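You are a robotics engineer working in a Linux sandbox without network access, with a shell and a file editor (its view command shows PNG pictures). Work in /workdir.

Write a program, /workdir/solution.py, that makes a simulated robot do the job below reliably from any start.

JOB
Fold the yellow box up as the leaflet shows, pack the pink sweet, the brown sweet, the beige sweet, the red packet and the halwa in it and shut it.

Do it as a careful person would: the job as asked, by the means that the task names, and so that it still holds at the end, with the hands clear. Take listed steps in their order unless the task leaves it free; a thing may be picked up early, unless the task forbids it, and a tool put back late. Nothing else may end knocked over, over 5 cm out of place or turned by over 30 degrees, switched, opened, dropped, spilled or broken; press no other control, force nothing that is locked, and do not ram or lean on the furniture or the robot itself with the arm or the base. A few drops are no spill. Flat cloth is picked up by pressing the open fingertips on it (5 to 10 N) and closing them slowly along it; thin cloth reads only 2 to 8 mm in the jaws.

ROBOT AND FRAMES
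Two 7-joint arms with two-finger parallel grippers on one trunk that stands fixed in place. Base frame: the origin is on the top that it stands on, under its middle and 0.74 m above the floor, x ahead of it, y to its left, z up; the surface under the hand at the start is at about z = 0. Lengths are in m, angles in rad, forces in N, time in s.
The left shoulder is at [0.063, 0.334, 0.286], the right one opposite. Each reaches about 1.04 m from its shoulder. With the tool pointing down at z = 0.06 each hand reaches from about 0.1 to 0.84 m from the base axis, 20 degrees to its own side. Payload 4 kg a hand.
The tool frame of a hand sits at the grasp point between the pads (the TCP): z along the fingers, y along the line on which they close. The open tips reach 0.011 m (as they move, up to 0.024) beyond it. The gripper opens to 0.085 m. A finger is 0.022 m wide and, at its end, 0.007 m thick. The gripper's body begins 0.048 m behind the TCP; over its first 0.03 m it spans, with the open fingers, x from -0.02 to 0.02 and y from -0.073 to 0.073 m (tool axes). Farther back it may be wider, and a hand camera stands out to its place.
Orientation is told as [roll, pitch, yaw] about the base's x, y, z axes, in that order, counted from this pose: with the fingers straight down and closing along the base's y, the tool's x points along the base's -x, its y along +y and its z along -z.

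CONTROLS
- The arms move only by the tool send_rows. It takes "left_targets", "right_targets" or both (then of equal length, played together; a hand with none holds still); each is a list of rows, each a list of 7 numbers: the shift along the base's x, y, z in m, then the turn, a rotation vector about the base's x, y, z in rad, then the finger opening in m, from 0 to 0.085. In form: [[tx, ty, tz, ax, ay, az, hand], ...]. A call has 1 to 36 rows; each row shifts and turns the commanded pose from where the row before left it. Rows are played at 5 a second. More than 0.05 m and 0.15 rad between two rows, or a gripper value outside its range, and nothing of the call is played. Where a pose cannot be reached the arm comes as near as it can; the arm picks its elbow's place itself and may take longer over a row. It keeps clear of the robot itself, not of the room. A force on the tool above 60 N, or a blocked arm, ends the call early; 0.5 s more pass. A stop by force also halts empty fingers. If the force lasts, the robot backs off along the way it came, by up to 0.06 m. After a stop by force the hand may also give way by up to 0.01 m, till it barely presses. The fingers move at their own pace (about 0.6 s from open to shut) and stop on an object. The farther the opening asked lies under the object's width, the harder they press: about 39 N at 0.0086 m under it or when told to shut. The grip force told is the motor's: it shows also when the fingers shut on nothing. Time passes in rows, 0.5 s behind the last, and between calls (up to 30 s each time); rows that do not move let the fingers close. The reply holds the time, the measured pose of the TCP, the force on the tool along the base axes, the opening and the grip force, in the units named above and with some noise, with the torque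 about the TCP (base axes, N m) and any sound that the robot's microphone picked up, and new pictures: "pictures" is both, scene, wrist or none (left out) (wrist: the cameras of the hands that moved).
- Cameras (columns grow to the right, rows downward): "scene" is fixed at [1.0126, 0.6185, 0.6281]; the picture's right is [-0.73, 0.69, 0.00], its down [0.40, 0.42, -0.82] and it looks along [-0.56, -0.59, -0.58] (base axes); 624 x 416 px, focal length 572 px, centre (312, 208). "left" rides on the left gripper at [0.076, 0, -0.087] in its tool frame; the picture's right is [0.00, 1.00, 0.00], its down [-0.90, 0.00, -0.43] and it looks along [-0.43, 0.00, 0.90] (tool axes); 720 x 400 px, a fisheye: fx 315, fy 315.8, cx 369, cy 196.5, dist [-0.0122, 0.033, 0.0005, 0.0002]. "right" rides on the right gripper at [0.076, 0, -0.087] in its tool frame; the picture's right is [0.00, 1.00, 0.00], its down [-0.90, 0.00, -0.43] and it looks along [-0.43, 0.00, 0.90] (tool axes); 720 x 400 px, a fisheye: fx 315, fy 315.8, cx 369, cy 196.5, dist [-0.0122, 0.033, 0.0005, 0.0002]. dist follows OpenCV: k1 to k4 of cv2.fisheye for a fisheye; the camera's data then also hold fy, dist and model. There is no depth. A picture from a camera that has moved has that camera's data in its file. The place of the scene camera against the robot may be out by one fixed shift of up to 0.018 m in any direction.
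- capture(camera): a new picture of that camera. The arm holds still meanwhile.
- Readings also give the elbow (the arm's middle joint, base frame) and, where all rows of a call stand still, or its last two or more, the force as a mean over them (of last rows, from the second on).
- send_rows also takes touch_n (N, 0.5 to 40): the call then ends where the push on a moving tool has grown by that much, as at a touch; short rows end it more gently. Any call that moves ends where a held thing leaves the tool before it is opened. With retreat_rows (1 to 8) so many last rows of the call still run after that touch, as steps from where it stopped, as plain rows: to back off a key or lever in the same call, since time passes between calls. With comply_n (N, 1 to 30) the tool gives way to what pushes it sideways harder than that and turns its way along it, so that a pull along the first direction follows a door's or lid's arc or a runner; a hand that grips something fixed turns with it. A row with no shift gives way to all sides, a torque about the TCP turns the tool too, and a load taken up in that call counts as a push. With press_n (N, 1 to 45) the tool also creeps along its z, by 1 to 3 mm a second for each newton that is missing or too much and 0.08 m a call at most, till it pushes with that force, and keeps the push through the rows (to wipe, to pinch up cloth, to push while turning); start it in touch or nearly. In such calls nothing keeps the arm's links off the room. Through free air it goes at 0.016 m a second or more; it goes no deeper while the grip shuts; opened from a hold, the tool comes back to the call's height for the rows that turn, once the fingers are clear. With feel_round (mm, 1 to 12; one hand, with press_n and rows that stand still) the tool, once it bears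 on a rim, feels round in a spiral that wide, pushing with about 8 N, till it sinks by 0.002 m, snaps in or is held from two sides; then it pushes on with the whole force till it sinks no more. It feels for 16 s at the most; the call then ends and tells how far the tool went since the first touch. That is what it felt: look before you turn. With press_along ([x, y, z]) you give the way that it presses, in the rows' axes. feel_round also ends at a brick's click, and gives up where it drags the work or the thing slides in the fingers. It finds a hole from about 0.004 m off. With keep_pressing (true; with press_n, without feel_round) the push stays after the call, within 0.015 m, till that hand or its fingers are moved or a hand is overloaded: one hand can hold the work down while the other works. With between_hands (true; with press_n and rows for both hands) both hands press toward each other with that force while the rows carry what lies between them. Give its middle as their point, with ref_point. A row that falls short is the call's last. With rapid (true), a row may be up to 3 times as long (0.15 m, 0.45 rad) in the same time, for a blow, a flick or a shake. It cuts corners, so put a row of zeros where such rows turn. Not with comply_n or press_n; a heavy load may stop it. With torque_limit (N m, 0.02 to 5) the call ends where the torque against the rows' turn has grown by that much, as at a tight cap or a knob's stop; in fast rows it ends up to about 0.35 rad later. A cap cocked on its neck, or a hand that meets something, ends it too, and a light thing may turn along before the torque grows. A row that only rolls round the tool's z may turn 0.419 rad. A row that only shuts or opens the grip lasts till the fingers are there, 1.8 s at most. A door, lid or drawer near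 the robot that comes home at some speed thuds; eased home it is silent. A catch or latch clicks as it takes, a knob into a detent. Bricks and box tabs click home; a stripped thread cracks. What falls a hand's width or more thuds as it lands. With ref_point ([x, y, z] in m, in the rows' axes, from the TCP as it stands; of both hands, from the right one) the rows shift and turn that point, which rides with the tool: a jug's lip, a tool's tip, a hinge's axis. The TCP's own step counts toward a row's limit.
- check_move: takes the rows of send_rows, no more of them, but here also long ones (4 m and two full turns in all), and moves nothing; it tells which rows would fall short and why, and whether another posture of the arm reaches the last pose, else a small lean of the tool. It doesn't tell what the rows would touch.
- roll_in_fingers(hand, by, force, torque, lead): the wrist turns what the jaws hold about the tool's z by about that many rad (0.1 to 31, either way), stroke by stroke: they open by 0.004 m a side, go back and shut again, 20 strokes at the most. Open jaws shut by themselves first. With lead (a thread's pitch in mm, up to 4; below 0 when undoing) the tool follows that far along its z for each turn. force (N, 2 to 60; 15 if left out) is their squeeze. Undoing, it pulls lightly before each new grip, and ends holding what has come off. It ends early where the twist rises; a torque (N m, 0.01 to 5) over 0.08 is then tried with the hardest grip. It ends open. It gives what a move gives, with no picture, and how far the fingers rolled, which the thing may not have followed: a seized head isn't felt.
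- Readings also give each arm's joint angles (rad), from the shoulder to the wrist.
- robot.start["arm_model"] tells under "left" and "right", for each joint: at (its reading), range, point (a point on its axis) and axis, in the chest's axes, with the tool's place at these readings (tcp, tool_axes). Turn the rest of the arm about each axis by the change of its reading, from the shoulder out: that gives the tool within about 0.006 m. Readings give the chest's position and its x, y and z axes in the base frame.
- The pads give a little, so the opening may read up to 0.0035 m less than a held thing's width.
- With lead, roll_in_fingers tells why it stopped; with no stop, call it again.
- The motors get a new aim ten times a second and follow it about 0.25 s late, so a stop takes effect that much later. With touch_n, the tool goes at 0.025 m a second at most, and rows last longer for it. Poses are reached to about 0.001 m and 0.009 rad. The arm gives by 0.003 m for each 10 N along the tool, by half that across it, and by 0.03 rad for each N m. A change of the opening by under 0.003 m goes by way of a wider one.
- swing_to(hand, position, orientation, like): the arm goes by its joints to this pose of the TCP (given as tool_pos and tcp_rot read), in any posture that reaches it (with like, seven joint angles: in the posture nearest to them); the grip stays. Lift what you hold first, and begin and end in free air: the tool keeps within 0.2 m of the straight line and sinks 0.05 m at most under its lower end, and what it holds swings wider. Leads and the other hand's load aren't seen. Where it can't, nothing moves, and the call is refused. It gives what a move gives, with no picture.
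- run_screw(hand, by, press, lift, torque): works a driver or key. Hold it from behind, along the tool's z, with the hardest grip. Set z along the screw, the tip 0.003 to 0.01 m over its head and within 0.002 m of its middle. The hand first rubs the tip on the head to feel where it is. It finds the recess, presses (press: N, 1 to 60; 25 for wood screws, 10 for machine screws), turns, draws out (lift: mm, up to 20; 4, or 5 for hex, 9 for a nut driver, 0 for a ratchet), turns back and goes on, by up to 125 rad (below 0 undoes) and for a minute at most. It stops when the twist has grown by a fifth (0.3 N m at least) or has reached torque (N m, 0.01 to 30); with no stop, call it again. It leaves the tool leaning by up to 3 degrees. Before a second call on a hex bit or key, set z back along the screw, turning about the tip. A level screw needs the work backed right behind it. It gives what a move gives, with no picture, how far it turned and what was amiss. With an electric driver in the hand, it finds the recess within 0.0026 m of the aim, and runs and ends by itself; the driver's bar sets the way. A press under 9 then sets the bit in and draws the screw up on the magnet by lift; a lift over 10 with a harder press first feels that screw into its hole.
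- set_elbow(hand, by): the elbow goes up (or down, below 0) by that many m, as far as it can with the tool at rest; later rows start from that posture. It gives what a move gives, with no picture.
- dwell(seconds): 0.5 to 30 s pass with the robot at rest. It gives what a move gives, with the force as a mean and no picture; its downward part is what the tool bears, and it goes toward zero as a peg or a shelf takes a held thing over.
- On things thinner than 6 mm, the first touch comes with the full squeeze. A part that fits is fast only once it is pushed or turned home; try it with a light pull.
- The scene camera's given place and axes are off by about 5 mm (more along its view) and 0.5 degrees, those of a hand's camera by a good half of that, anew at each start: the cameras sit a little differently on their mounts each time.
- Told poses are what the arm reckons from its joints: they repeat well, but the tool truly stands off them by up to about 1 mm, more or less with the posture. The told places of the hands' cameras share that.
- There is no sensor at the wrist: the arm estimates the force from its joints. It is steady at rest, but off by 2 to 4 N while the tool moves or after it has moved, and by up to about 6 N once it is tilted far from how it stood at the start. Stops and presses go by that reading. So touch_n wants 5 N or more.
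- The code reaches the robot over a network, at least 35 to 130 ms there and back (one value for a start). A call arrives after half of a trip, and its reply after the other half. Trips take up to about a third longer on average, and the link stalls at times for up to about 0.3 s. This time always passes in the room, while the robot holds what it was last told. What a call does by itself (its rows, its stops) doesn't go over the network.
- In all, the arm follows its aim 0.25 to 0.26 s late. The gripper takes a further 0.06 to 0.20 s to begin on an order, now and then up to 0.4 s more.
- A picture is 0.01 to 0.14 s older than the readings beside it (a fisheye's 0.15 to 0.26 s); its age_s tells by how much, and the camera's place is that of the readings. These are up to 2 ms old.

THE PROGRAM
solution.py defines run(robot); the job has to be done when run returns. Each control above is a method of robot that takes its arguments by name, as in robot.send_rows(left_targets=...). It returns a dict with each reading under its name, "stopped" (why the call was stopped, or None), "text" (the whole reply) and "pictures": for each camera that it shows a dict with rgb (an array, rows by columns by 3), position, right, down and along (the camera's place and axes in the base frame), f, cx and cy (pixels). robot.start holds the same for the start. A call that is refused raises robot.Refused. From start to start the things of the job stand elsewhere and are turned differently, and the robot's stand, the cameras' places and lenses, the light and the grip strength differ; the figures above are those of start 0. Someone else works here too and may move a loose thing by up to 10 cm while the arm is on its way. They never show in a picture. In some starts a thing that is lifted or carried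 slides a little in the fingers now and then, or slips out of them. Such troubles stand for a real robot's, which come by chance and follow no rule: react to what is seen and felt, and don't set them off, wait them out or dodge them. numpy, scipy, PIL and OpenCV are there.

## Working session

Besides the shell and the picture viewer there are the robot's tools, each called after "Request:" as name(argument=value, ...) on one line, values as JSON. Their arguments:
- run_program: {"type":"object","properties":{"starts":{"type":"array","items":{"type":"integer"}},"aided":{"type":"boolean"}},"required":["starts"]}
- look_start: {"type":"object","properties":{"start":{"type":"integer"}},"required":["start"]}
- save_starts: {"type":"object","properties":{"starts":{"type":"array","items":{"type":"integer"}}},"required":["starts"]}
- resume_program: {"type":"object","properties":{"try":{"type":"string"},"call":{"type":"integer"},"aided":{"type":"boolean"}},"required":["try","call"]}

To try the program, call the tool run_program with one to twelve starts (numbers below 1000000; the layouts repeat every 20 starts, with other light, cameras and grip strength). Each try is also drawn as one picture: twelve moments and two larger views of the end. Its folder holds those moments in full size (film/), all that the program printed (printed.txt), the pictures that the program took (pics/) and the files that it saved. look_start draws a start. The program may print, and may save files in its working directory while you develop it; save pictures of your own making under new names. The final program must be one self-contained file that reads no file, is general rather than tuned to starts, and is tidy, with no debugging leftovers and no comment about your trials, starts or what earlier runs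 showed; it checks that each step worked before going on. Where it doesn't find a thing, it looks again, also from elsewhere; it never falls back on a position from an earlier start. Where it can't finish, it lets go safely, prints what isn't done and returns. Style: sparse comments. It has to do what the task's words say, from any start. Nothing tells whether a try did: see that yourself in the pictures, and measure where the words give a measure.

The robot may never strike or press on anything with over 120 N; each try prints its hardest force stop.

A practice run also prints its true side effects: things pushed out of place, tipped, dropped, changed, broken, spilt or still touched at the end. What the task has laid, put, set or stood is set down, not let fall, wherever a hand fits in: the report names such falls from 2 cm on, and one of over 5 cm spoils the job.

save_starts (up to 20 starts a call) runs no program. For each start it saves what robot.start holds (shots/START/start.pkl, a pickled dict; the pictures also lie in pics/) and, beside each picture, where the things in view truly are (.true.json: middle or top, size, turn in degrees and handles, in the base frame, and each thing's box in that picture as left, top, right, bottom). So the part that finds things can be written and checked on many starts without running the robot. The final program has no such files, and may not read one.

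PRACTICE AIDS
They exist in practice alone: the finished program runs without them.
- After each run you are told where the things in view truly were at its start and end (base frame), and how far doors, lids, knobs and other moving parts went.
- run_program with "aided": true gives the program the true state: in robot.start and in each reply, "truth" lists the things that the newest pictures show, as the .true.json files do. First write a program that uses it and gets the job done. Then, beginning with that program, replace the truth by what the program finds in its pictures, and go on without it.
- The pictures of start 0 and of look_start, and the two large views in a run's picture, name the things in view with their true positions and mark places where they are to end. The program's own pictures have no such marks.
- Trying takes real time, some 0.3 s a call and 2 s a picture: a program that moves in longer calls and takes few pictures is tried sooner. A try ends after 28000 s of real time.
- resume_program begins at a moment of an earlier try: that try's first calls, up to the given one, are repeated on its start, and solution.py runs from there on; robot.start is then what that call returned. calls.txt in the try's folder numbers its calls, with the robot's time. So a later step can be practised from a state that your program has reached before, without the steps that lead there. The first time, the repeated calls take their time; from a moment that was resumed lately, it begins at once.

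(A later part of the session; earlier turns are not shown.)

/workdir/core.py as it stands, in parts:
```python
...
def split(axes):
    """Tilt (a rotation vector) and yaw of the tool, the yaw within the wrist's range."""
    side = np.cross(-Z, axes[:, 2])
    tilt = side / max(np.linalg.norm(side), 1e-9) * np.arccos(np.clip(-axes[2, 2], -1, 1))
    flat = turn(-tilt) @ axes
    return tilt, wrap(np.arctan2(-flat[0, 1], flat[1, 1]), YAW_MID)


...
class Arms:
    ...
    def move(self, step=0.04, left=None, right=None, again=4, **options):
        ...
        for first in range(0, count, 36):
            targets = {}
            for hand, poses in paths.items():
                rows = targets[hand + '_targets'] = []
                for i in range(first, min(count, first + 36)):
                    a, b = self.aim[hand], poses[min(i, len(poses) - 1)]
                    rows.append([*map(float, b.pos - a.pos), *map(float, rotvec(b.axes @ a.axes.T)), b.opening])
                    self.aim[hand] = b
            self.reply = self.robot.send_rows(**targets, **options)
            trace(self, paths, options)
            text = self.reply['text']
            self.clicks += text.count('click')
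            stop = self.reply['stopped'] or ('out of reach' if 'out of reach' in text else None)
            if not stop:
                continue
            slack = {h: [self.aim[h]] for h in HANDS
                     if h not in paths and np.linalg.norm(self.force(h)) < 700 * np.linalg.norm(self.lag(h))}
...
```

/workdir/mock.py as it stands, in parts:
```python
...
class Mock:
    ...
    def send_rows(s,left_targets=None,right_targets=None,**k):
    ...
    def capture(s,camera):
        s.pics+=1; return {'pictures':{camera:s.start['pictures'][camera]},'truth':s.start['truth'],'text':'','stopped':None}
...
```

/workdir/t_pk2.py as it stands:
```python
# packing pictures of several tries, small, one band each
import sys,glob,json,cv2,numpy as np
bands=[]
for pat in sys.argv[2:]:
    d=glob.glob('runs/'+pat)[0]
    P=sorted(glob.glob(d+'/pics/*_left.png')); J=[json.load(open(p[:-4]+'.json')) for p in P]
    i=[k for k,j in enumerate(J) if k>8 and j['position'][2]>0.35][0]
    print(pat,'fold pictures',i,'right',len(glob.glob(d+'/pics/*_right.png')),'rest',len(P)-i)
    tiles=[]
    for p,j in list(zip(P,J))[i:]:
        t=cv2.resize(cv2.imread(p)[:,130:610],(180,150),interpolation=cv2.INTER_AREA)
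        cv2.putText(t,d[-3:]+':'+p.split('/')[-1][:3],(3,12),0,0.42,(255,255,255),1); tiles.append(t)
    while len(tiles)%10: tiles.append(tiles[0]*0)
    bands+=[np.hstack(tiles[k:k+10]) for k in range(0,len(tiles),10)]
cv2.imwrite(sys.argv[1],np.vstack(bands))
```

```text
truly, at the start (base frame, m): yellow box middle [0.551, 0.004, 0.002], turned -151.0 degrees; sweet middle [0.476, 0.461, 0.014], turned -76.0 degrees; yellow box inside top [0.552, 0.003, 0.003], turned -151.0 degrees; sweet middle [0.498, 0.368, 0.014], turned -76.0 degrees; sweet middle [0.52, 0.276, 0.013], turned -76.0 degrees; red packet middle [0.429, 0.303, 0.014], turned -76.0 degrees; halwa middle [0.406, 0.401, 0.015], turned -166.0 degrees; sweet box leaflet middle [0.259, -0.05, 0.133], turned 97.0 degrees; yellow box right front ear middle [0.393, 0.041, 0.002], turned to -0.0 degrees (shut 90.0, open 0.0); yellow box right side middle [0.445, -0.054, 0.002], turned to 0.0 degrees (shut 90.0, open 0.0); yellow box front wall middle [0.5, 0.097, 0.002], turned to -0.0 degrees (shut 90.0, open 0.0); yellow box wall top middle [0.487, 0.121, 0.002], turned to -0.0 degrees (shut 90.0, open 0.0); yellow box inner wall middle [0.474, 0.144, 0.002], turned to -0.0 degrees (shut 90.0, open 0.0); sweet tray middle [0.456, 0.361, 0.005], turned -166.0 degrees; yellow box right back ear middle [0.495, -0.146, 0.002], turned to 0.0 degrees (shut 90.0, open 0.0); yellow box back wall middle [0.601, -0.089, 0.002], turned to -0.0 degrees (shut 90.0, open 0.0)
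truly, at the end (base frame, m): yellow box inside top [0.579, -0.047, 0.003], turned 179.0 degrees; yellow box wall top middle [0.58, 0.033, 0.05], turned to 84.1 degrees (shut 90.0, open 0.0); yellow box front wall middle [0.58, 0.036, 0.026], turned to 89.4 degrees (shut 90.0, open 0.0); yellow box inner wall middle [0.58, 0.029, 0.027], turned to 95.0 degrees (shut 90.0, open 0.0); yellow box lid flap middle [0.58, 0.026, 0.028], turned to 88.5 degrees (shut 90.0, open 0.0); yellow box lid middle [0.579, -0.051, 0.048], turned to 91.5 degrees (shut 90.0, open 0.0); yellow box back wall middle [0.578, -0.127, 0.026], turned to 89.3 degrees (shut 90.0, open 0.0); yellow box left back ear middle [0.648, -0.125, 0.026], turned to 89.5 degrees (shut 90.0, open 0.0); yellow box right lid wing middle [0.489, -0.047, 0.03], turned to 96.6 degrees (shut 90.0, open 0.0); yellow box right side middle [0.482, -0.045, 0.026], turned to 89.2 degrees (shut 90.0, open 0.0); yellow box left lid wing middle [0.669, -0.049, 0.03], turned to 98.2 degrees (shut 90.0, open 0.0); yellow box left side middle [0.676, -0.046, 0.026], turned to 89.2 degrees (shut 90.0, open 0.0); sweet box leaflet middle [0.259, -0.05, 0.133], turned 97.0 degrees; sweet tray middle [0.456, 0.361, 0.005], turned -166.0 degrees
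truly, parts that move: yellow box right front ear turns from 90 (shut) to 0 (open) degrees: -0 at the start, -59.8 to 143.9 on the way, 89.6 at the end; yellow box right side turns from 90 (shut) to 0 (open) degrees: 0 at the start, 0 to 155 on the way, 89.2 at the end; yellow box front wall turns from 90 (shut) to 0 (open) degrees: -0 at the start, -0.3 to 91.5 on the way, 89.4 at the end; yellow box wall top turns from 90 (shut) to 0 (open) degrees: -0 at the start, -0 to 90.3 on the way, 84.1 at the end; yellow box inner wall turns from 90 (shut) to 0 (open) degrees: -0 at the start, -0.3 to 142.6 on the way, 95 at the end; yellow box right back ear turns from 90 (shut) to 0 (open) degrees: 0 at the start, -59.7 to 140.9 on the way, 89.5 at the end; yellow box back wall turns from 90 (shut) to 0 (open) degrees: -0 at the start, -0.2 to 90.5 on the way, 89.3 at the end; yellow box right lid wing turns from 90 (shut) to 0 (open) degrees: 0 at the start, 0 to 164.5 on the way, 96.6 at the end
The box is folded, packed and shut.

start 149: the program ran to its end; ended at 649 s after 277 calls; force stops 0; side effects: none; picture: runs/058_start149/film.png
truly, at the start (base frame, m): yellow box middle [0.543, -0.017, 0.002], turned -147.0 degrees; sweet middle [0.426, 0.342, 0.014], turned 73.0 degrees; yellow box inside top [0.544, -0.018, 0.003], turned -147.0 degrees; sweet middle [0.453, 0.432, 0.014], turned 73.0 degrees; sweet middle [0.481, 0.523, 0.013], turned 73.0 degrees; red packet middle [0.546, 0.453, 0.014], turned 73.0 degrees; halwa middle [0.516, 0.358, 0.015], turned -17.0 degrees; sweet box leaflet middle [0.221, 0.001, 0.133], turned 84.0 degrees; yellow box right front ear middle [0.383, 0.006, 0.002], turned to -0.0 degrees (shut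 90.0, open 0.0); yellow box wall top middle [0.47, 0.094, 0.002], turned to -0.0 degrees (shut 90.0, open 0.0); yellow box inner wall middle [0.455, 0.117, 0.002], turned to -0.0 degrees (shut 90.0, open 0.0); yellow box front wall middle [0.485, 0.071, 0.002], turned to -0.0 degrees (shut 90.0, open 0.0); yellow box right side middle [0.442, -0.083, 0.002], turned to -0.0 degrees (shut 90.0, open 0.0); yellow box left front ear middle [0.584, 0.139, 0.002], turned to -0.0 degrees (shut 90.0, open 0.0); yellow box right back ear middle [0.5, -0.171, 0.002], turned to 0.0 degrees (shut 90.0, open 0.0); yellow box back wall middle [0.601, -0.105, 0.002], turned to -0.0 degrees (shut 90.0, open 0.0)
truly, at the end (base frame, m): yellow box inside top [0.58, -0.041, 0.003], turned -180.0 degrees; yellow box wall top middle [0.579, 0.039, 0.05], turned to 83.6 degrees (shut 90.0, open 0.0); yellow box front wall middle [0.579, 0.042, 0.026], turned to 89.5 degrees (shut 90.0, open 0.0); yellow box lid flap middle [0.579, 0.032, 0.028], turned to 88.5 degrees (shut 90.0, open 0.0); yellow box inner wall middle [0.579, 0.035, 0.027], turned to 96.0 degrees (shut 90.0, open 0.0); yellow box lid middle [0.58, -0.045, 0.048], turned to 91.1 degrees (shut 90.0, open 0.0); yellow box back wall middle [0.58, -0.121, 0.026], turned to 89.7 degrees (shut 90.0, open 0.0); yellow box left back ear middle [0.649, -0.118, 0.026], turned to 89.6 degrees (shut 90.0, open 0.0); yellow box right lid wing middle [0.489, -0.042, 0.03], turned to 95.7 degrees (shut 90.0, open 0.0); yellow box right side middle [0.483, -0.04, 0.026], turned to 89.2 degrees (shut 90.0, open 0.0); yellow box left lid wing middle [0.669, -0.042, 0.03], turned to 97.0 degrees (shut 90.0, open 0.0); yellow box left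 side middle [0.676, -0.039, 0.026], turned to 89.2 degrees (shut 90.0, open 0.0); sweet box leaflet middle [0.221, 0.001, 0.133], turned 84.0 degrees; sweet tray middle [0.493, 0.417, 0.005], turned -17.0 degrees
truly, parts that move: yellow box right front ear turns from 90 (shut) to 0 (open) degrees: -0 at the start, -64.7 to 145.1 on the way, 89.6 at the end; yellow box wall top turns from 90 (shut) to 0 (open) degrees: -0 at the start, -0 to 90.2 on the way, 83.6 at the end; yellow box inner wall turns from 90 (shut) to 0 (open) degrees: -0 at the start, -0.4 to 141.9 on the way, 96 at the end; yellow box front wall turns from 90 (shut) to 0 (open) degrees: -0 at the start, -0.3 to 91.3 on the way, 89.5 at the end; yellow box right side turns from 90 (shut) to 0 (open) degrees: -0 at the start, -0 to 156.6 on the way, 89.2 at the end; yellow box left front ear turns from 90 (shut) to 0 (open) degrees: -0 at the start, -70.9 to 142.1 on the way, 89.6 at the end; yellow box right back ear turns from 90 (shut) to 0 (open) degrees: 0 at the start, -64.6 to 147.1 on the way, 89.6 at the end; yellow box back wall turns from 90 (shut) to 0 (open) degrees: -0 at the start, -0.1 to 90.5 on the way, 89.7 at the end
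The box is folded, packed and shut.
```

```bash
cd /workdir && python3 t_pk2.py v/pk.png 058_start141 && awk 'NR>=185' runs/058_start141/calls.txt | cut -d' ' -f1,2,4 | sed 's/send_rows/r/; s/capture/C/' | tr '\n' '|'; echo; ls runs/058_start141/pics | grep png | tail -42 | tr '\n' ' '
```

```text
058_start141 fold pictures 16 right 13 rest 38
185 507.1 C|186 508.2 r|187 509.8 r|188 511.0 r|189 515.4 r|190 515.5 C|191 516.7 r|192 519.9 r|193 521.5 r|194 522.9 r|195 522.9 C|196 527.7 r|197 527.8 C|198 529.0 r|199 529.1 C|200 530.2 r|201 531.8 r|202 533.0 r|203 537.4 r|204 537.5 C|205 538.7 r|206 541.9 r|207 543.5 r|208 544.8 r|209 544.9 C|210 549.5 r|211 549.6 C|212 550.8 r|213 550.9 C|214 552.0 r|215 553.5 r|216 554.8 r|217 559.4 r|218 560.7 r|219 563.9 r|220 564.0 C|221 567.2 r|222 567.3 C|223 571.6 r|224 571.7 C|225 574.5 r|226 574.6 C|227 575.9 r|228 576.0 C|229 577.0 r|230 578.6 r|231 580.3 r|232 581.5 r|233 581.6 C|234 582.8 r|235 586.0 r|236 588.3 r|237 589.6 r|238 589.7 C|239 594.7 r|240 594.8 C|241 596.1 r|242 596.2 C|243 597.3 r|244 598.9 r|245 600.1 r|246 605.6 r|247 605.7 C|248 606.9 r|249 610.1 r|250 612.4 r|251 613.2 r|252 613.3 C|253 617.2 r|254 617.3 C|255 618.6 r|256 618.7 C|257 619.7 r|258 621.3 r|259 622.5 r|260 624.4 r|261 625.8 r|262 628.2 r|263 628.3 C|264 630.7 r|265 630.8 C|266 633.9 r|267 634.0 C|268 635.2 r|269 635.3 C|270 636.4 r|271 637.9 r|272 639.1 r|273 641.2 r|274 642.6 r|275 645.0 r|276 645.1 C|277 647.5 r|278 647.6 C|279 650.7 r|280 650.8 C|281 652.0 r|282 652.1 C|283 653.1 r|284 654.7 r|285 655.9 r|286 660.3 r|287 660.4 C|288 661.6 r|289 664.8 r|290 666.6 r|291 667.9 r|292 668.0 C|293 669.8 r|294 669.9 C|295 674.8 r|296 674.9 C|297 683.3 r|298 685.2 r|299 688.6 r|300 690.0 r|301 692.1 r|302 695.8 r|303 695.8 C|304 699.2 r|305 700.9 r|306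 702.1 r|307 703.9 r|308 706.5 r|309 707.5 r|310 709.2 r|311 711.8 dwell|312 715.6 r|313 721.2 dwell|314 722.7 r|315 722.8 C|316 726.9 r|317 728.8 r|
191_right.png 204_left.png 212_left.png 220_left.png 222_left.png 224_left.png 226_left.png 231_left.png 237_left.png 239_left.png 241_left.png 246_left.png 251_left.png 254_left.png 256_left.png 263_left.png 265_left.png 267_left.png 269_left.png 271_left.png 277_left.png 282_left.png 284_left.png 286_left.png 291_left.png 297_left.png 299_left.png 301_left.png 308_left.png 310_left.png 312_left.png 314_left.png 322_left.png 324_left.png 326_left.png 328_left.png 333_left.png 338_left.png 340_left.png 342_left.png 350_left.png 363_left.png 
```

View /workdir/v/pk.png

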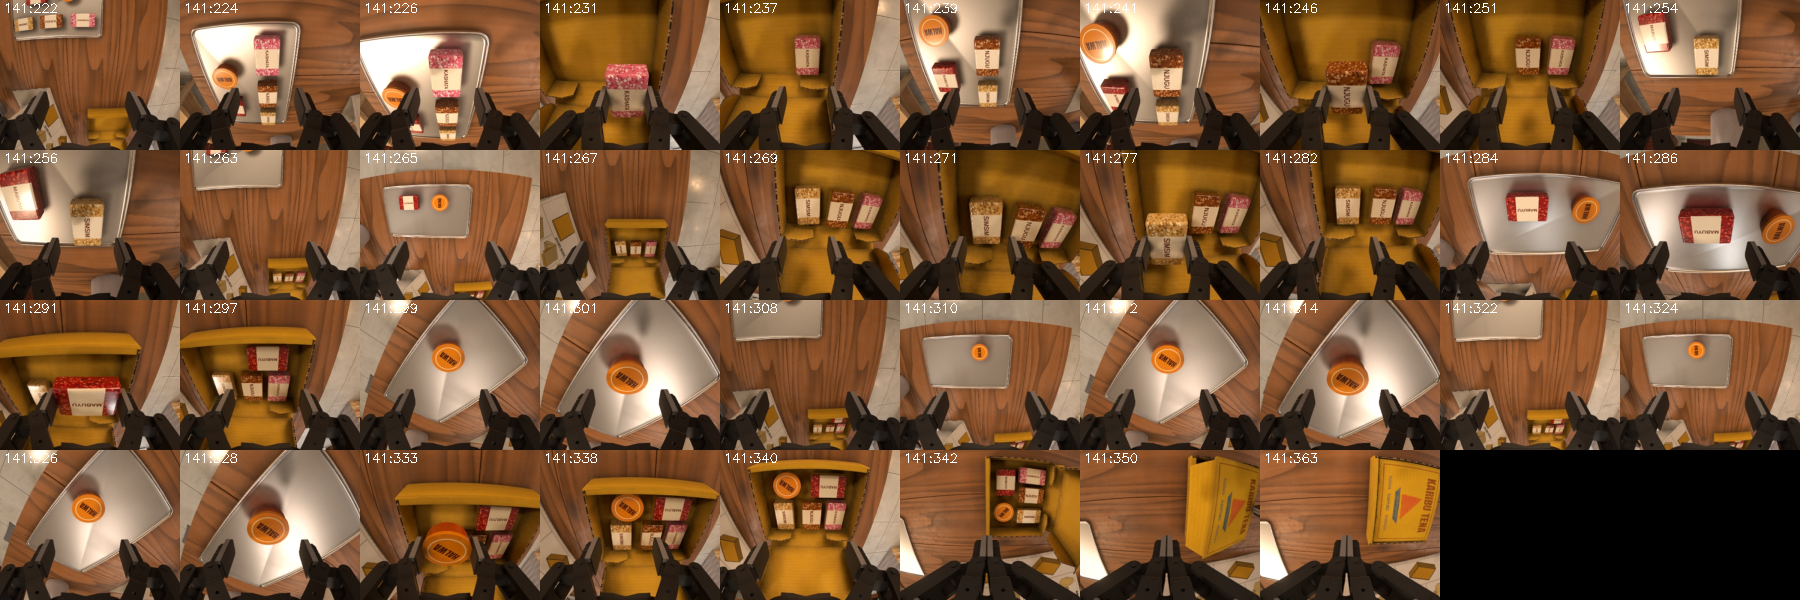

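```bash
cd /workdir ; cat > solution.py <<'EOF'
def run(robot):
    s = robot.start
    print(s['stopped'], s['left_grasp_force'], s['left_grip_width'], s['left_tool_pos'])
    print('\n'.join(l for l in s['text'].split('\n') if not l.startswith(('left_', 'right_', 'chest')))[:600])
    robot.capture(camera='left')
    for w in (0.0384, 0.0384, 0.0384, 0.0374, 0.0364, 0.0354):
        r = robot.send_rows(left_targets=[[0, 0, 0, 0, 0, 0, w]] * 3)
        print(w, r['stopped'], r['left_grasp_force'], r['left_grip_width'])
    robot.capture(camera='left')
EOF
grep -h "   grip " runs/0[45]*/log.txt | awk '{print $2, $NF}' | sort -k1,1 -k2,2n | awk '{a[$1]=a[$1]" "$2} END{for(k in a) print k, a[k]}'
```

```text
brown  0.0 0.0 0.0 0.0 0.0 0.0 0.0 0.0 0.0 0.0 0.0 0.0 0.0 0.0 0.0 0.1 0.1 0.1 0.1 0.1 0.1 0.1 0.1 0.2 2.8 3.1 3.2 3.5 3.5 3.6 3.6 3.9 3.9 3.9 4.1 4.1 4.2 4.5 4.7 4.7 4.8 5.0 5.3 5.4 5.6 6.0 6.1 6.4 6.6 6.8 7.2 9.2
red  2.1 2.7 3.1 3.3 3.4 3.6 3.6 3.7 3.8 3.8 3.8 3.9 3.9 4.1 4.2 4.4 4.6 4.7 4.7 4.8 5.0 5.1 5.3 5.6 5.7 7.0 8.0 10.6
beige  2.5 2.7 3.2 3.5 3.6 3.7 3.7 3.7 3.8 4.1 4.3 4.4 4.5 4.5 4.6 4.8 5.0 5.1 5.2 5.6 5.9 6.2 6.2 6.6 6.7 7.0 7.0 7.0 8.7
pink  2.5 2.9 3.1 3.2 3.2 3.6 3.6 3.6 3.7 4.0 4.1 4.3 4.4 4.4 4.4 4.7 4.7 4.8 5.0 5.0 5.2 5.9 5.9 6.0 6.0 6.6 6.7
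halwa  2.9 3.5 3.8 4.0 4.2 4.2 4.5 4.7 4.8 4.9 5.0 5.1 5.1 5.3 5.4 5.4 5.6 6.3 6.7 6.7 8.0 8.2 8.4 8.6 9.1 9.8 11.2
```

Request:
resume_program(try="058_start141", call=217, aided=true)

```text
start 141: the program ran to its end; ended at 567 s after 8 calls; force stops 0; side effects: sesame bar is still touched; picture: runs/059_start141/film.png
truly, at the start (base frame, m): yellow box middle [0.553, -0.084, 0.002], turned -152.0 degrees; sweet middle [0.465, 0.377, 0.014], turned 179.0 degrees; yellow box inside top [0.554, -0.086, 0.003], turned -152.0 degrees; sweet middle [0.37, 0.378, 0.014], turned 179.0 degrees; sweet middle [0.275, 0.38, 0.013], turned 179.0 degrees; red packet middle [0.324, 0.461, 0.014], turned 179.0 degrees; halwa middle [0.424, 0.459, 0.015], turned 89.0 degrees; sweet box leaflet middle [0.265, -0.082, 0.133], turned 97.0 degrees; yellow box right front ear middle [0.396, -0.046, 0.002], turned to -0.0 degrees (shut 90.0, open 0.0); sweet tray middle [0.373, 0.42, 0.005], turned 89.0 degrees; yellow box inner wall middle [0.479, 0.057, 0.002], turned to -0.0 degrees (shut 90.0, open 0.0); yellow box wall top middle [0.491, 0.033, 0.002], turned to -0.0 degrees (shut 90.0, open 0.0); yellow box front wall middle [0.504, 0.009, 0.002], turned to -0.0 degrees (shut 90.0, open 0.0); yellow box right side middle [0.446, -0.141, 0.002], turned to 0.0 degrees (shut 90.0, open 0.0); yellow box left front ear middle [0.61, 0.067, 0.002], turned to -0.0 degrees (shut 90.0, open 0.0); yellow box left side middle [0.66, -0.028, 0.002], turned to 0.0 degrees (shut 90.0, open 0.0)
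truly, at the end (base frame, m): yellow box middle [0.575, -0.047, 0.002], turned 180.0 degrees; sweet middle [0.633, -0.081, 0.013], turned -92.0 degrees; yellow box inside top [0.575, -0.048, 0.003], turned 180.0 degrees; sweet middle [0.576, -0.081, 0.013], turned -91.0 degrees; sweet middle [0.521, -0.078, 0.072], turned -91.0 degrees; red packet middle [0.324, 0.461, 0.014], turned 179.0 degrees; halwa middle [0.424, 0.459, 0.015], turned 89.0 degrees; yellow box right lid wing middle [0.485, -0.135, 0.116], turned to 97.9 degrees (shut 90.0, open 0.0); yellow box right side middle [0.478, -0.046, 0.026], turned to 89.1 degrees (shut 90.0, open 0.0); yellow box right back ear middle [0.505, -0.126, 0.026], turned to 86.2 degrees (shut 90.0, open 0.0); yellow box lid middle [0.575, -0.154, 0.115], turned to 44.2 degrees (shut 90.0, open 0.0); yellow box back wall middle [0.575, -0.144, 0.02], turned to 49.8 degrees (shut 90.0, open 0.0); yellow box right front ear middle [0.508, 0.032, 0.026], turned to 89.6 degrees (shut 90.0, open 0.0); yellow box wall top middle [0.576, 0.032, 0.05], turned to 86.2 degrees (shut 90.0, open 0.0); yellow box lid flap middle [0.575, -0.131, 0.2], turned to 57.3 degrees (shut 90.0, open 0.0); yellow box left back ear middle [0.645, -0.127, 0.026], turned to 86.2 degrees (shut 90.0, open 0.0)
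truly, parts that move: yellow box right front ear turns from 90 (shut) to 0 (open) degrees: -0 at the start, -63.4 to 143.4 on the way, 89.6 at the end; yellow box inner wall turns from 90 (shut) to 0 (open) degrees: -0 at the start, -0.4 to 142.1 on the way, 93 at the end; yellow box wall top turns from 90 (shut) to 0 (open) degrees: -0 at the start, -0 to 90.7 on the way, 86.2 at the end; yellow box front wall turns from 90 (shut) to 0 (open) degrees: -0 at the start, -0.3 to 90.6 on the way, 89.4 at the end; yellow box right side turns from 90 (shut) to 0 (open) degrees: 0 at the start, 0 to 156.2 on the way, 89.1 at the end; yellow box left front ear turns from 90 (shut) to 0 (open) degrees: -0 at the start, -68.7 to 144.1 on the way, 89.6 at the end; yellow box left side turns from 90 (shut) to 0 (open) degrees: 0 at the start, 0 to 157.8 on the way, 89.1 at the end; yellow box right back ear turns from 90 (shut) to 0 (open) degrees: 0 at the start, -63.4 to 144.6 on the way, 86.2 at the end
None 2.8 0.04 [0.5224, -0.0765, 0.0946]
clock: 559.4
left joints allow a turn about the tool's z of: [5.934, -1.396]
0.0384 None 2.3 0.04
0.0384 None 2.2 0.04
0.0384 None 2.4 0.04
0.0374 None 5.7 0.04
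0.0364 None 7.8 0.04
0.0354 None 10.2 0.04
```

```bash
cd /workdir && cp old/v058/final_solution.py solution.py; ls runs | tail -2; ls runs/059_start141/pics
```

```text
058_start149
059_start141
262_left.json
262_left.png
269_left.json
269_left.png
```

```bash
cd /workdir && python3 t_pk2.py v/pk.png 058_start142 058_start148 058_start149; for n in 142 148; do awk 'NR>=170{printf "%s %.1f %s|", $1, $2-p, ($4=="capture"?"C":"r")} {p=$2}' runs/058_start$n/calls.txt | sed 's/[0-9]* 0\.[0-9] C/C/g; s/ r|/|/g'; echo; done
```

```text
058_start142 fold pictures 21 right 18 rest 33
058_start148 fold pictures 14 right 11 rest 32
058_start149 fold pictures 14 right 11 rest 30
170 1.8|171 3.6|172 3.5|173 2.0|174 5.3|175 6.6|176 2.8|177 2.6|C|179 5.9|180 3.2|181 3.5|182 2.4|183 7.8|184 2.0|185 4.9|186 2.2|187 4.6|188 2.1|189 4.0|C|191 6.7|192 1.3|193 3.4|194 1.5|195 2.0|196 3.7|C|198 3.7|199 1.9|200 1.6|201 3.5|202 3.1|203 1.4|C|205 5.8|C|207 4.1|C|209 6.4|C|211 1.4|C|213 1.1|214 2.4|215 1.2|216 5.0|C|218 1.5|219 3.2|220 1.7|221 1.4|C|223 4.3|C|225 1.3|C|227 1.1|228 1.6|229 1.8|230 5.1|C|232 1.1|233 3.3|234 2.4|235 1.4|C|237 5.0|C|239 2.1|C|241 1.1|242 1.7|243 1.8|244 5.0|C|246 1.3|247 3.3|248 2.4|249 1.4|C|251 2.1|C|253 1.2|254 1.6|255 1.3|256 1.3|C|258 1.3|259 3.2|260 1.7|261 1.3|C|263 4.8|C|265 1.3|C|267 1.0|268 1.7|269 1.2|270 5.3|C|272 1.1|273 3.3|274 2.4|275 1.6|C|277 4.3|C|279 1.5|C|281 3.4|C|283 2.4|C|285 3.0|C|287 1.4|C|289 1.2|290 1.6|291 1.3|292 5.3|C|294 1.1|295 3.3|296 2.4|297 1.4|C|299 2.6|C|301 4.6|C|303 6.6|304 1.2|305 3.5|306 1.4|307 2.1|308 3.6|C|310 3.3|311 2.4|312 1.2|313 1.9|314 2.6|315 1.8|316 1.8|317 2.7|318 3.0|319 5.6|320 1.5|C|322 3.1|323 1.8|
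C|171 5.5|C|173 4.2|C|175 2.4|C|177 2.1|C|179 1.0|180 1.6|181 1.2|182 4.8|C|184 1.1|185 3.2|186 2.4|187 2.1|C|189 3.7|C|191 1.3|C|193 1.0|194 1.6|195 1.2|196 2.0|197 1.4|198 1.7|C|200 2.4|C|202 1.3|C|204 1.0|205 1.6|206 1.2|207 4.2|C|209 1.1|210 3.2|211 2.3|212 2.1|C|214 5.8|C|216 1.3|C|218 1.0|219 1.6|220 1.2|221 5.6|C|223 1.1|224 3.3|225 2.3|226 2.1|C|228 3.5|C|230 1.3|C|232 1.1|233 1.7|234 1.2|235 3.5|C|237 1.1|238 3.2|239 1.6|240 0.8|C|242 3.7|C|244 1.2|C|246 1.1|247 1.6|248 1.2|249 2.5|250 1.4|251 2.2|C|253 3.8|C|255 1.3|C|257 1.1|258 1.6|259 1.2|260 3.2|C|262 1.1|263 3.2|264 2.3|265 2.1|C|267 1.9|C|269 4.8|C|271 6.6|272 1.3|273 3.4|274 1.4|275 2.0|276 3.6|C|278 3.2|279 2.1|280 1.2|281 1.7|282 2.4|283 0.9|284 1.8|285 2.6|286 3.0|287 5.6|288 1.4|C|290 3.0|291 2.1|
```

View /workdir/v/pk.png

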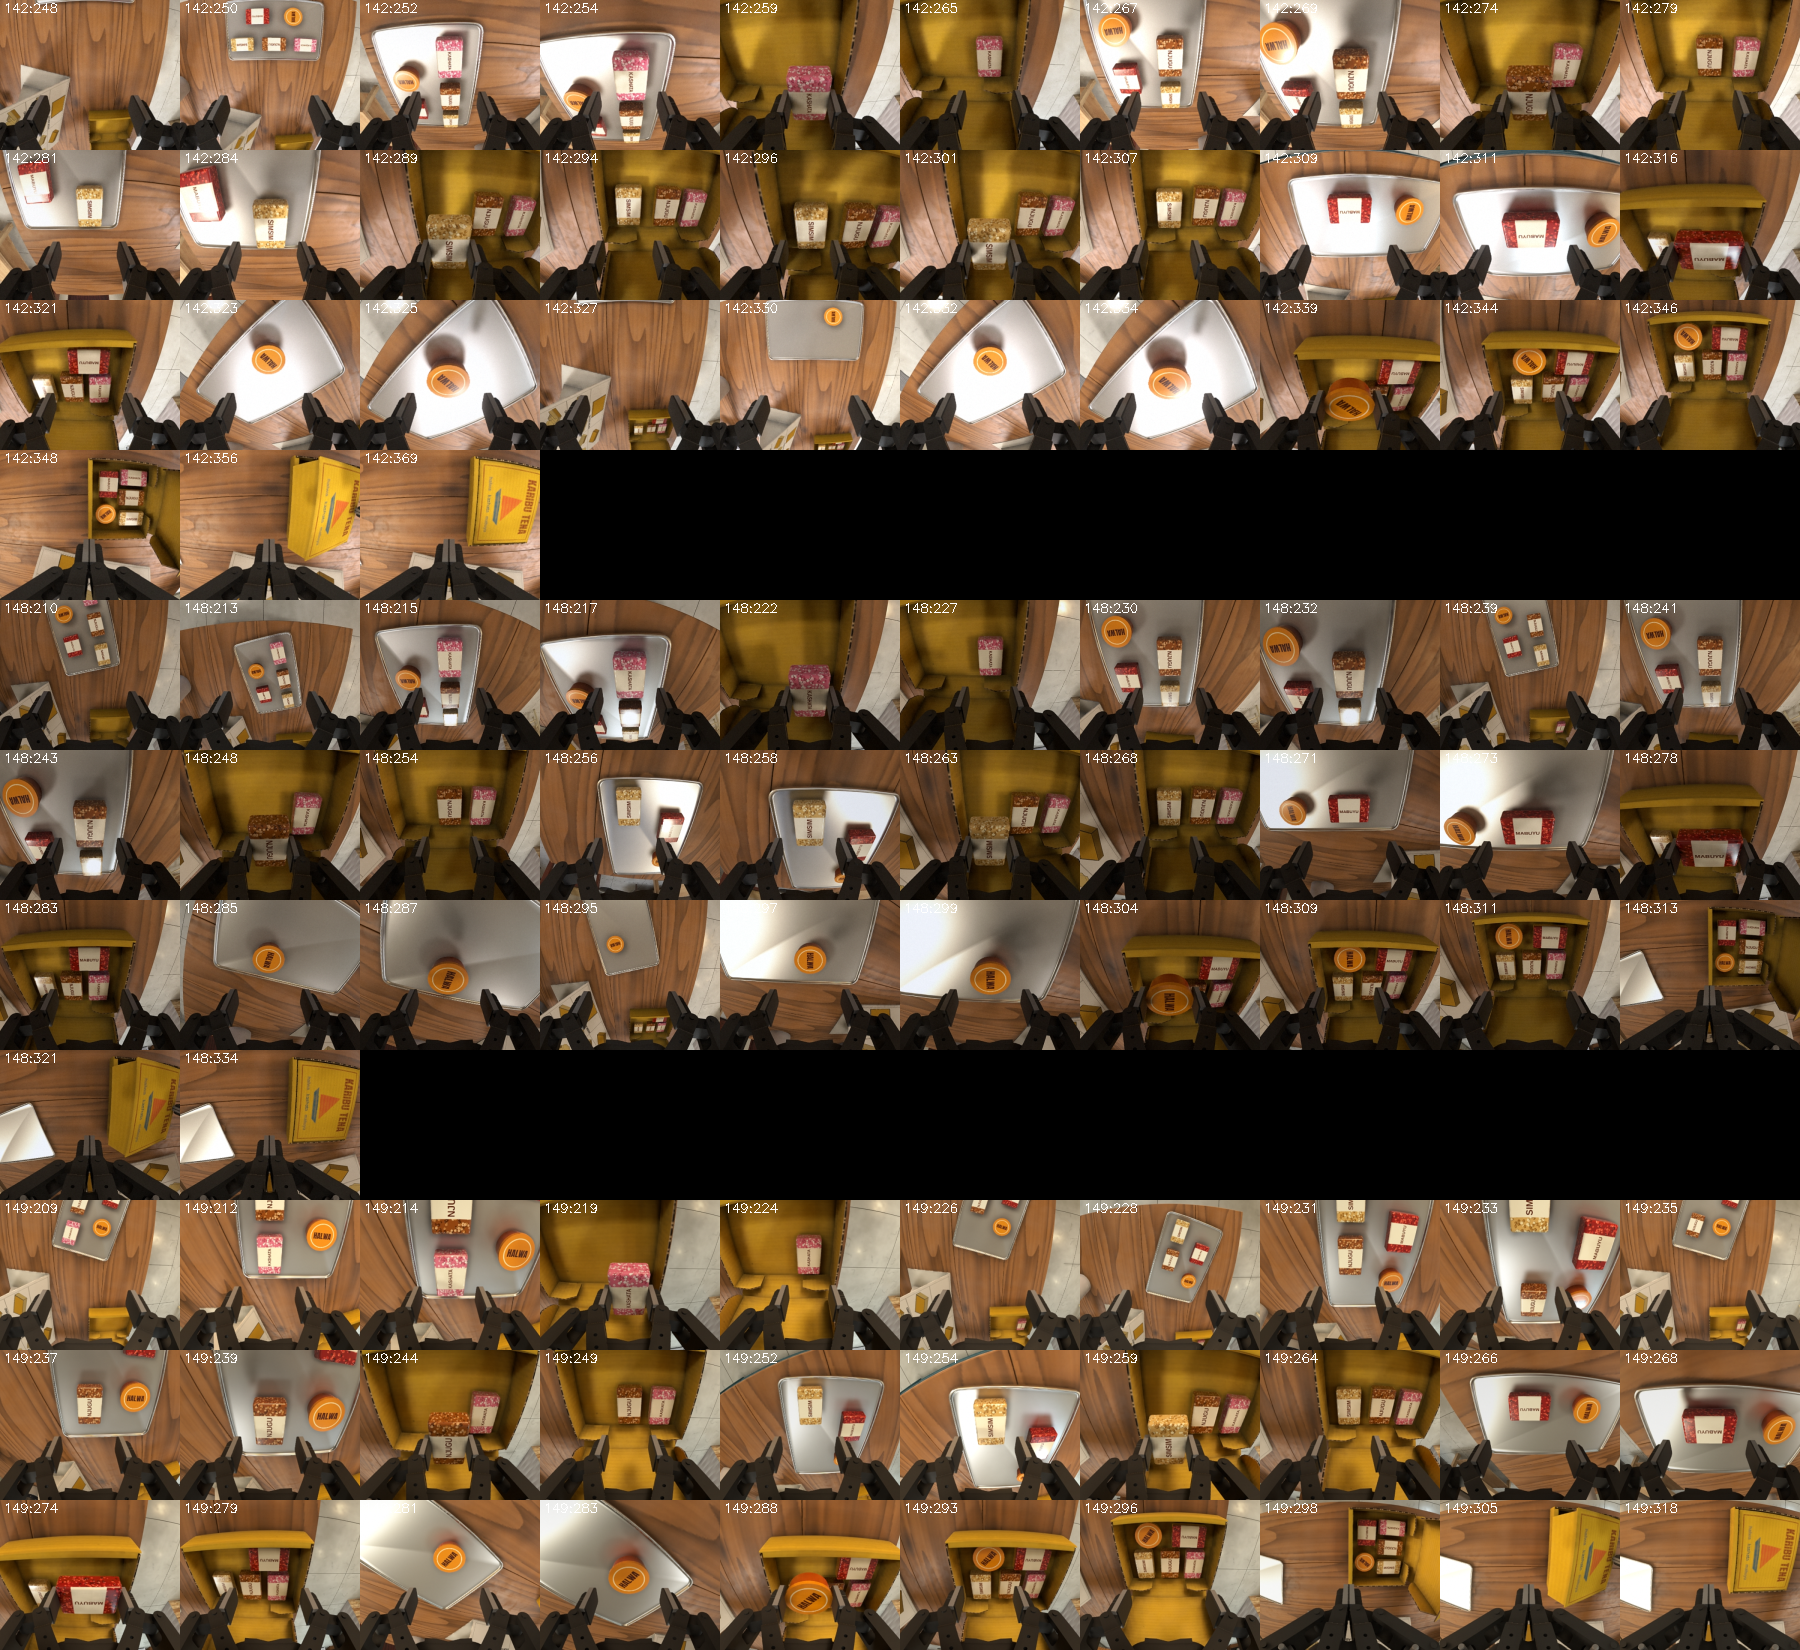

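```bash
cd /workdir && grep -H "put_in" runs/0[345]*/log.txt | grep -i -E "stop|reach" | sed -E 's/ +/ /g; s/\[ /[/g; s/runs\///; s/log.txt//' | cut -c1-230 | tail -30
```

```text
035_start21/: 89.9 put_in l[0 -38 16] e6 F[-1 -1 3] w40.0 r[1 -302 171] e2 F[0 1 -1] w0.0 stopped in row 13 (left hand): the force on the tool changed by as much as was asked; the commanded pose now l
035_start25/: 127.5 put_in l[37 28 18] e7 F[-1 0 1] w66.1 r[0 -303 171] e2 F[0 1 0] w0.0 stopped in row 13 (left hand): the force on the tool changed by as much as was asked; the commanded pose now l
035_start26/: 138.2 put_in l[37 30 18] e7 F[0 2 -1] w65.9 r[-2 -302 170] e1 F[1 0 0] w0.0 stopped in row 13 (left hand): the force on the tool changed by as much as was asked; the commanded pose now l
035_start28/: 75.8 put_in l[55 -34 13] e3 F[1 -1 3] w40.0 r[-2 -301 169] e1 F[-1 -1 -1] w0.0 stopped in row 13 (left hand): the force on the tool changed by as much as was asked; the commanded pose now l
036_start22/: 519.8 put_in l[-121 218 73] e255 F[-1 -1 1] w38.8 r[-3 -179 27] e2 F[0 2 0] w0.0 stopped in row 15 (left hand): the held thing left the tool; the commanded pose is now the measured one
036_start22/: 557.2 put_in l[-96 436 72] e418 F[0 -1 0] w64.4 r[-3 -179 26] e2 F[1 1 0] w0.0 stopped in row 11 (left hand): the held thing left the tool; the commanded pose is now the measured one
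036_start28/: 472.4 put_in l[-55 272 72] e300 F[-1 0 1] w38.3 r[0 -180 24] e2 F[2 -3 1] w0.0 stopped in row 7 (left hand): the held thing left the tool; the commanded pose is now the measured one
040_start43/: 494.7 put_in l[0 -39 18] e7 F[0 2 1] w40.0 r[-2 -186 26] e3 F[2 0 0] w0.0 stopped in row 13 (left hand): the force on the tool changed by as much as was asked; the commanded pose now l
041_start51/: 485.9 put_in l[52 -41 14] e3 F[2 -1 -1] w40.0 r[-3 -195 27] e2 F[2 0 1] w0.0 stopped in row 13 (left hand): the force on the tool changed by as much as was asked; the commanded pose now l
041_start52/: 477.4 put_in l[-61 251 71] e299 F[0 0 0] w38.0 r[-7 -184 26] e2 F[0 0 0] w0.0 stopped in row 7 (left hand): the held thing left the tool; the commanded pose is now the measured one
041_start56/: 596.5 put_in l[-41 38 13] e2 F[1 -1 1] w51.6 r[-1 -189 25] e0 F[0 0 0] w0.0 stopped in row 13 (left hand): the force on the tool changed by as much as was asked; the commanded pose now l
041_start59/: 520.2 put_in l[-49 -34 20] e10 F[2 -1 1] w40.0 r[-2 -187 25] e2 F[2 -1 0] w0.0 stopped in row 13 (left hand): the force on the tool changed by as much as was asked; the commanded pose now l
043_start44/: 568.2 put_in l[-55 -44 40] e29 F[0 1 1] w40.0 r[-1 -187 28] e3 F[0 0 0] w0.0 stopped in row 9 (left hand): the force on the tool changed by as much as was asked; the commanded pose now li
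043_start44/: 598.0 put_in l[-52 -48 19] e9 F[-1 -1 2] w40.8 r[0 -186 28] e0 F[0 0 1] w0.0 stopped in row 13 (left hand): the force on the tool changed by as much as was asked; the commanded pose now l
043_start58/: 538.8 put_in l[-57 -31 12] e2 F[1 1 1] w40.0 r[-2 -191 27] e2 F[2 -1 -2] w0.0 stopped in row 13 (left hand): the force on the tool changed by as much as was asked; the commanded pose now l
043_start61/: 544.3 put_in l[-145 306 74] e363 F[-2 2 0] w37.6 r[-2 -184 27] e2 F[1 0 1] w0.0 stopped in row 8 (left hand): the held thing left the tool; the commanded pose is now the measured one
043_start61/: 593.2 put_in l[-54 -30 19] e9 F[0 2 2] w40.0 r[-3 -184 27] e2 F[-1 -3 0] w0.0 stopped in row 13 (left hand): the force on the tool changed by as much as was asked; the commanded pose now l
043_start61/: 619.7 put_in l[37 28 15] e4 F[-2 3 1] w66.0 r[-3 -183 27] e2 F[0 0 -1] w0.0 stopped in row 13 (left hand): the force on the tool changed by as much as was asked; the commanded pose now l
043_start68/: 549.2 put_in l[-60 270 75] e295 F[-1 -1 2] w38.4 r[-3 -195 27] e2 F[0 0 -2] w0.0 stopped in row 7 (left hand): the held thing left the tool; the commanded pose is now the measured one
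043_start69/: 542.4 put_in l[-55 155 72] e196 F[0 -3 -1] w38.4 r[-4 -190 27] e3 F[0 -1 -1] w0.0 stopped in row 13 (left hand): the held thing left the tool; the commanded pose is now the measured one
057_start129/: 627.0 put_in l[-55 300 71] e261 F[2 -2 0] w49.6 r[2 -185 27] e1 F[1 -1 3] w0.0 stopped in row 7 (left hand): the held thing left the tool; the commanded pose is now the measured one
```

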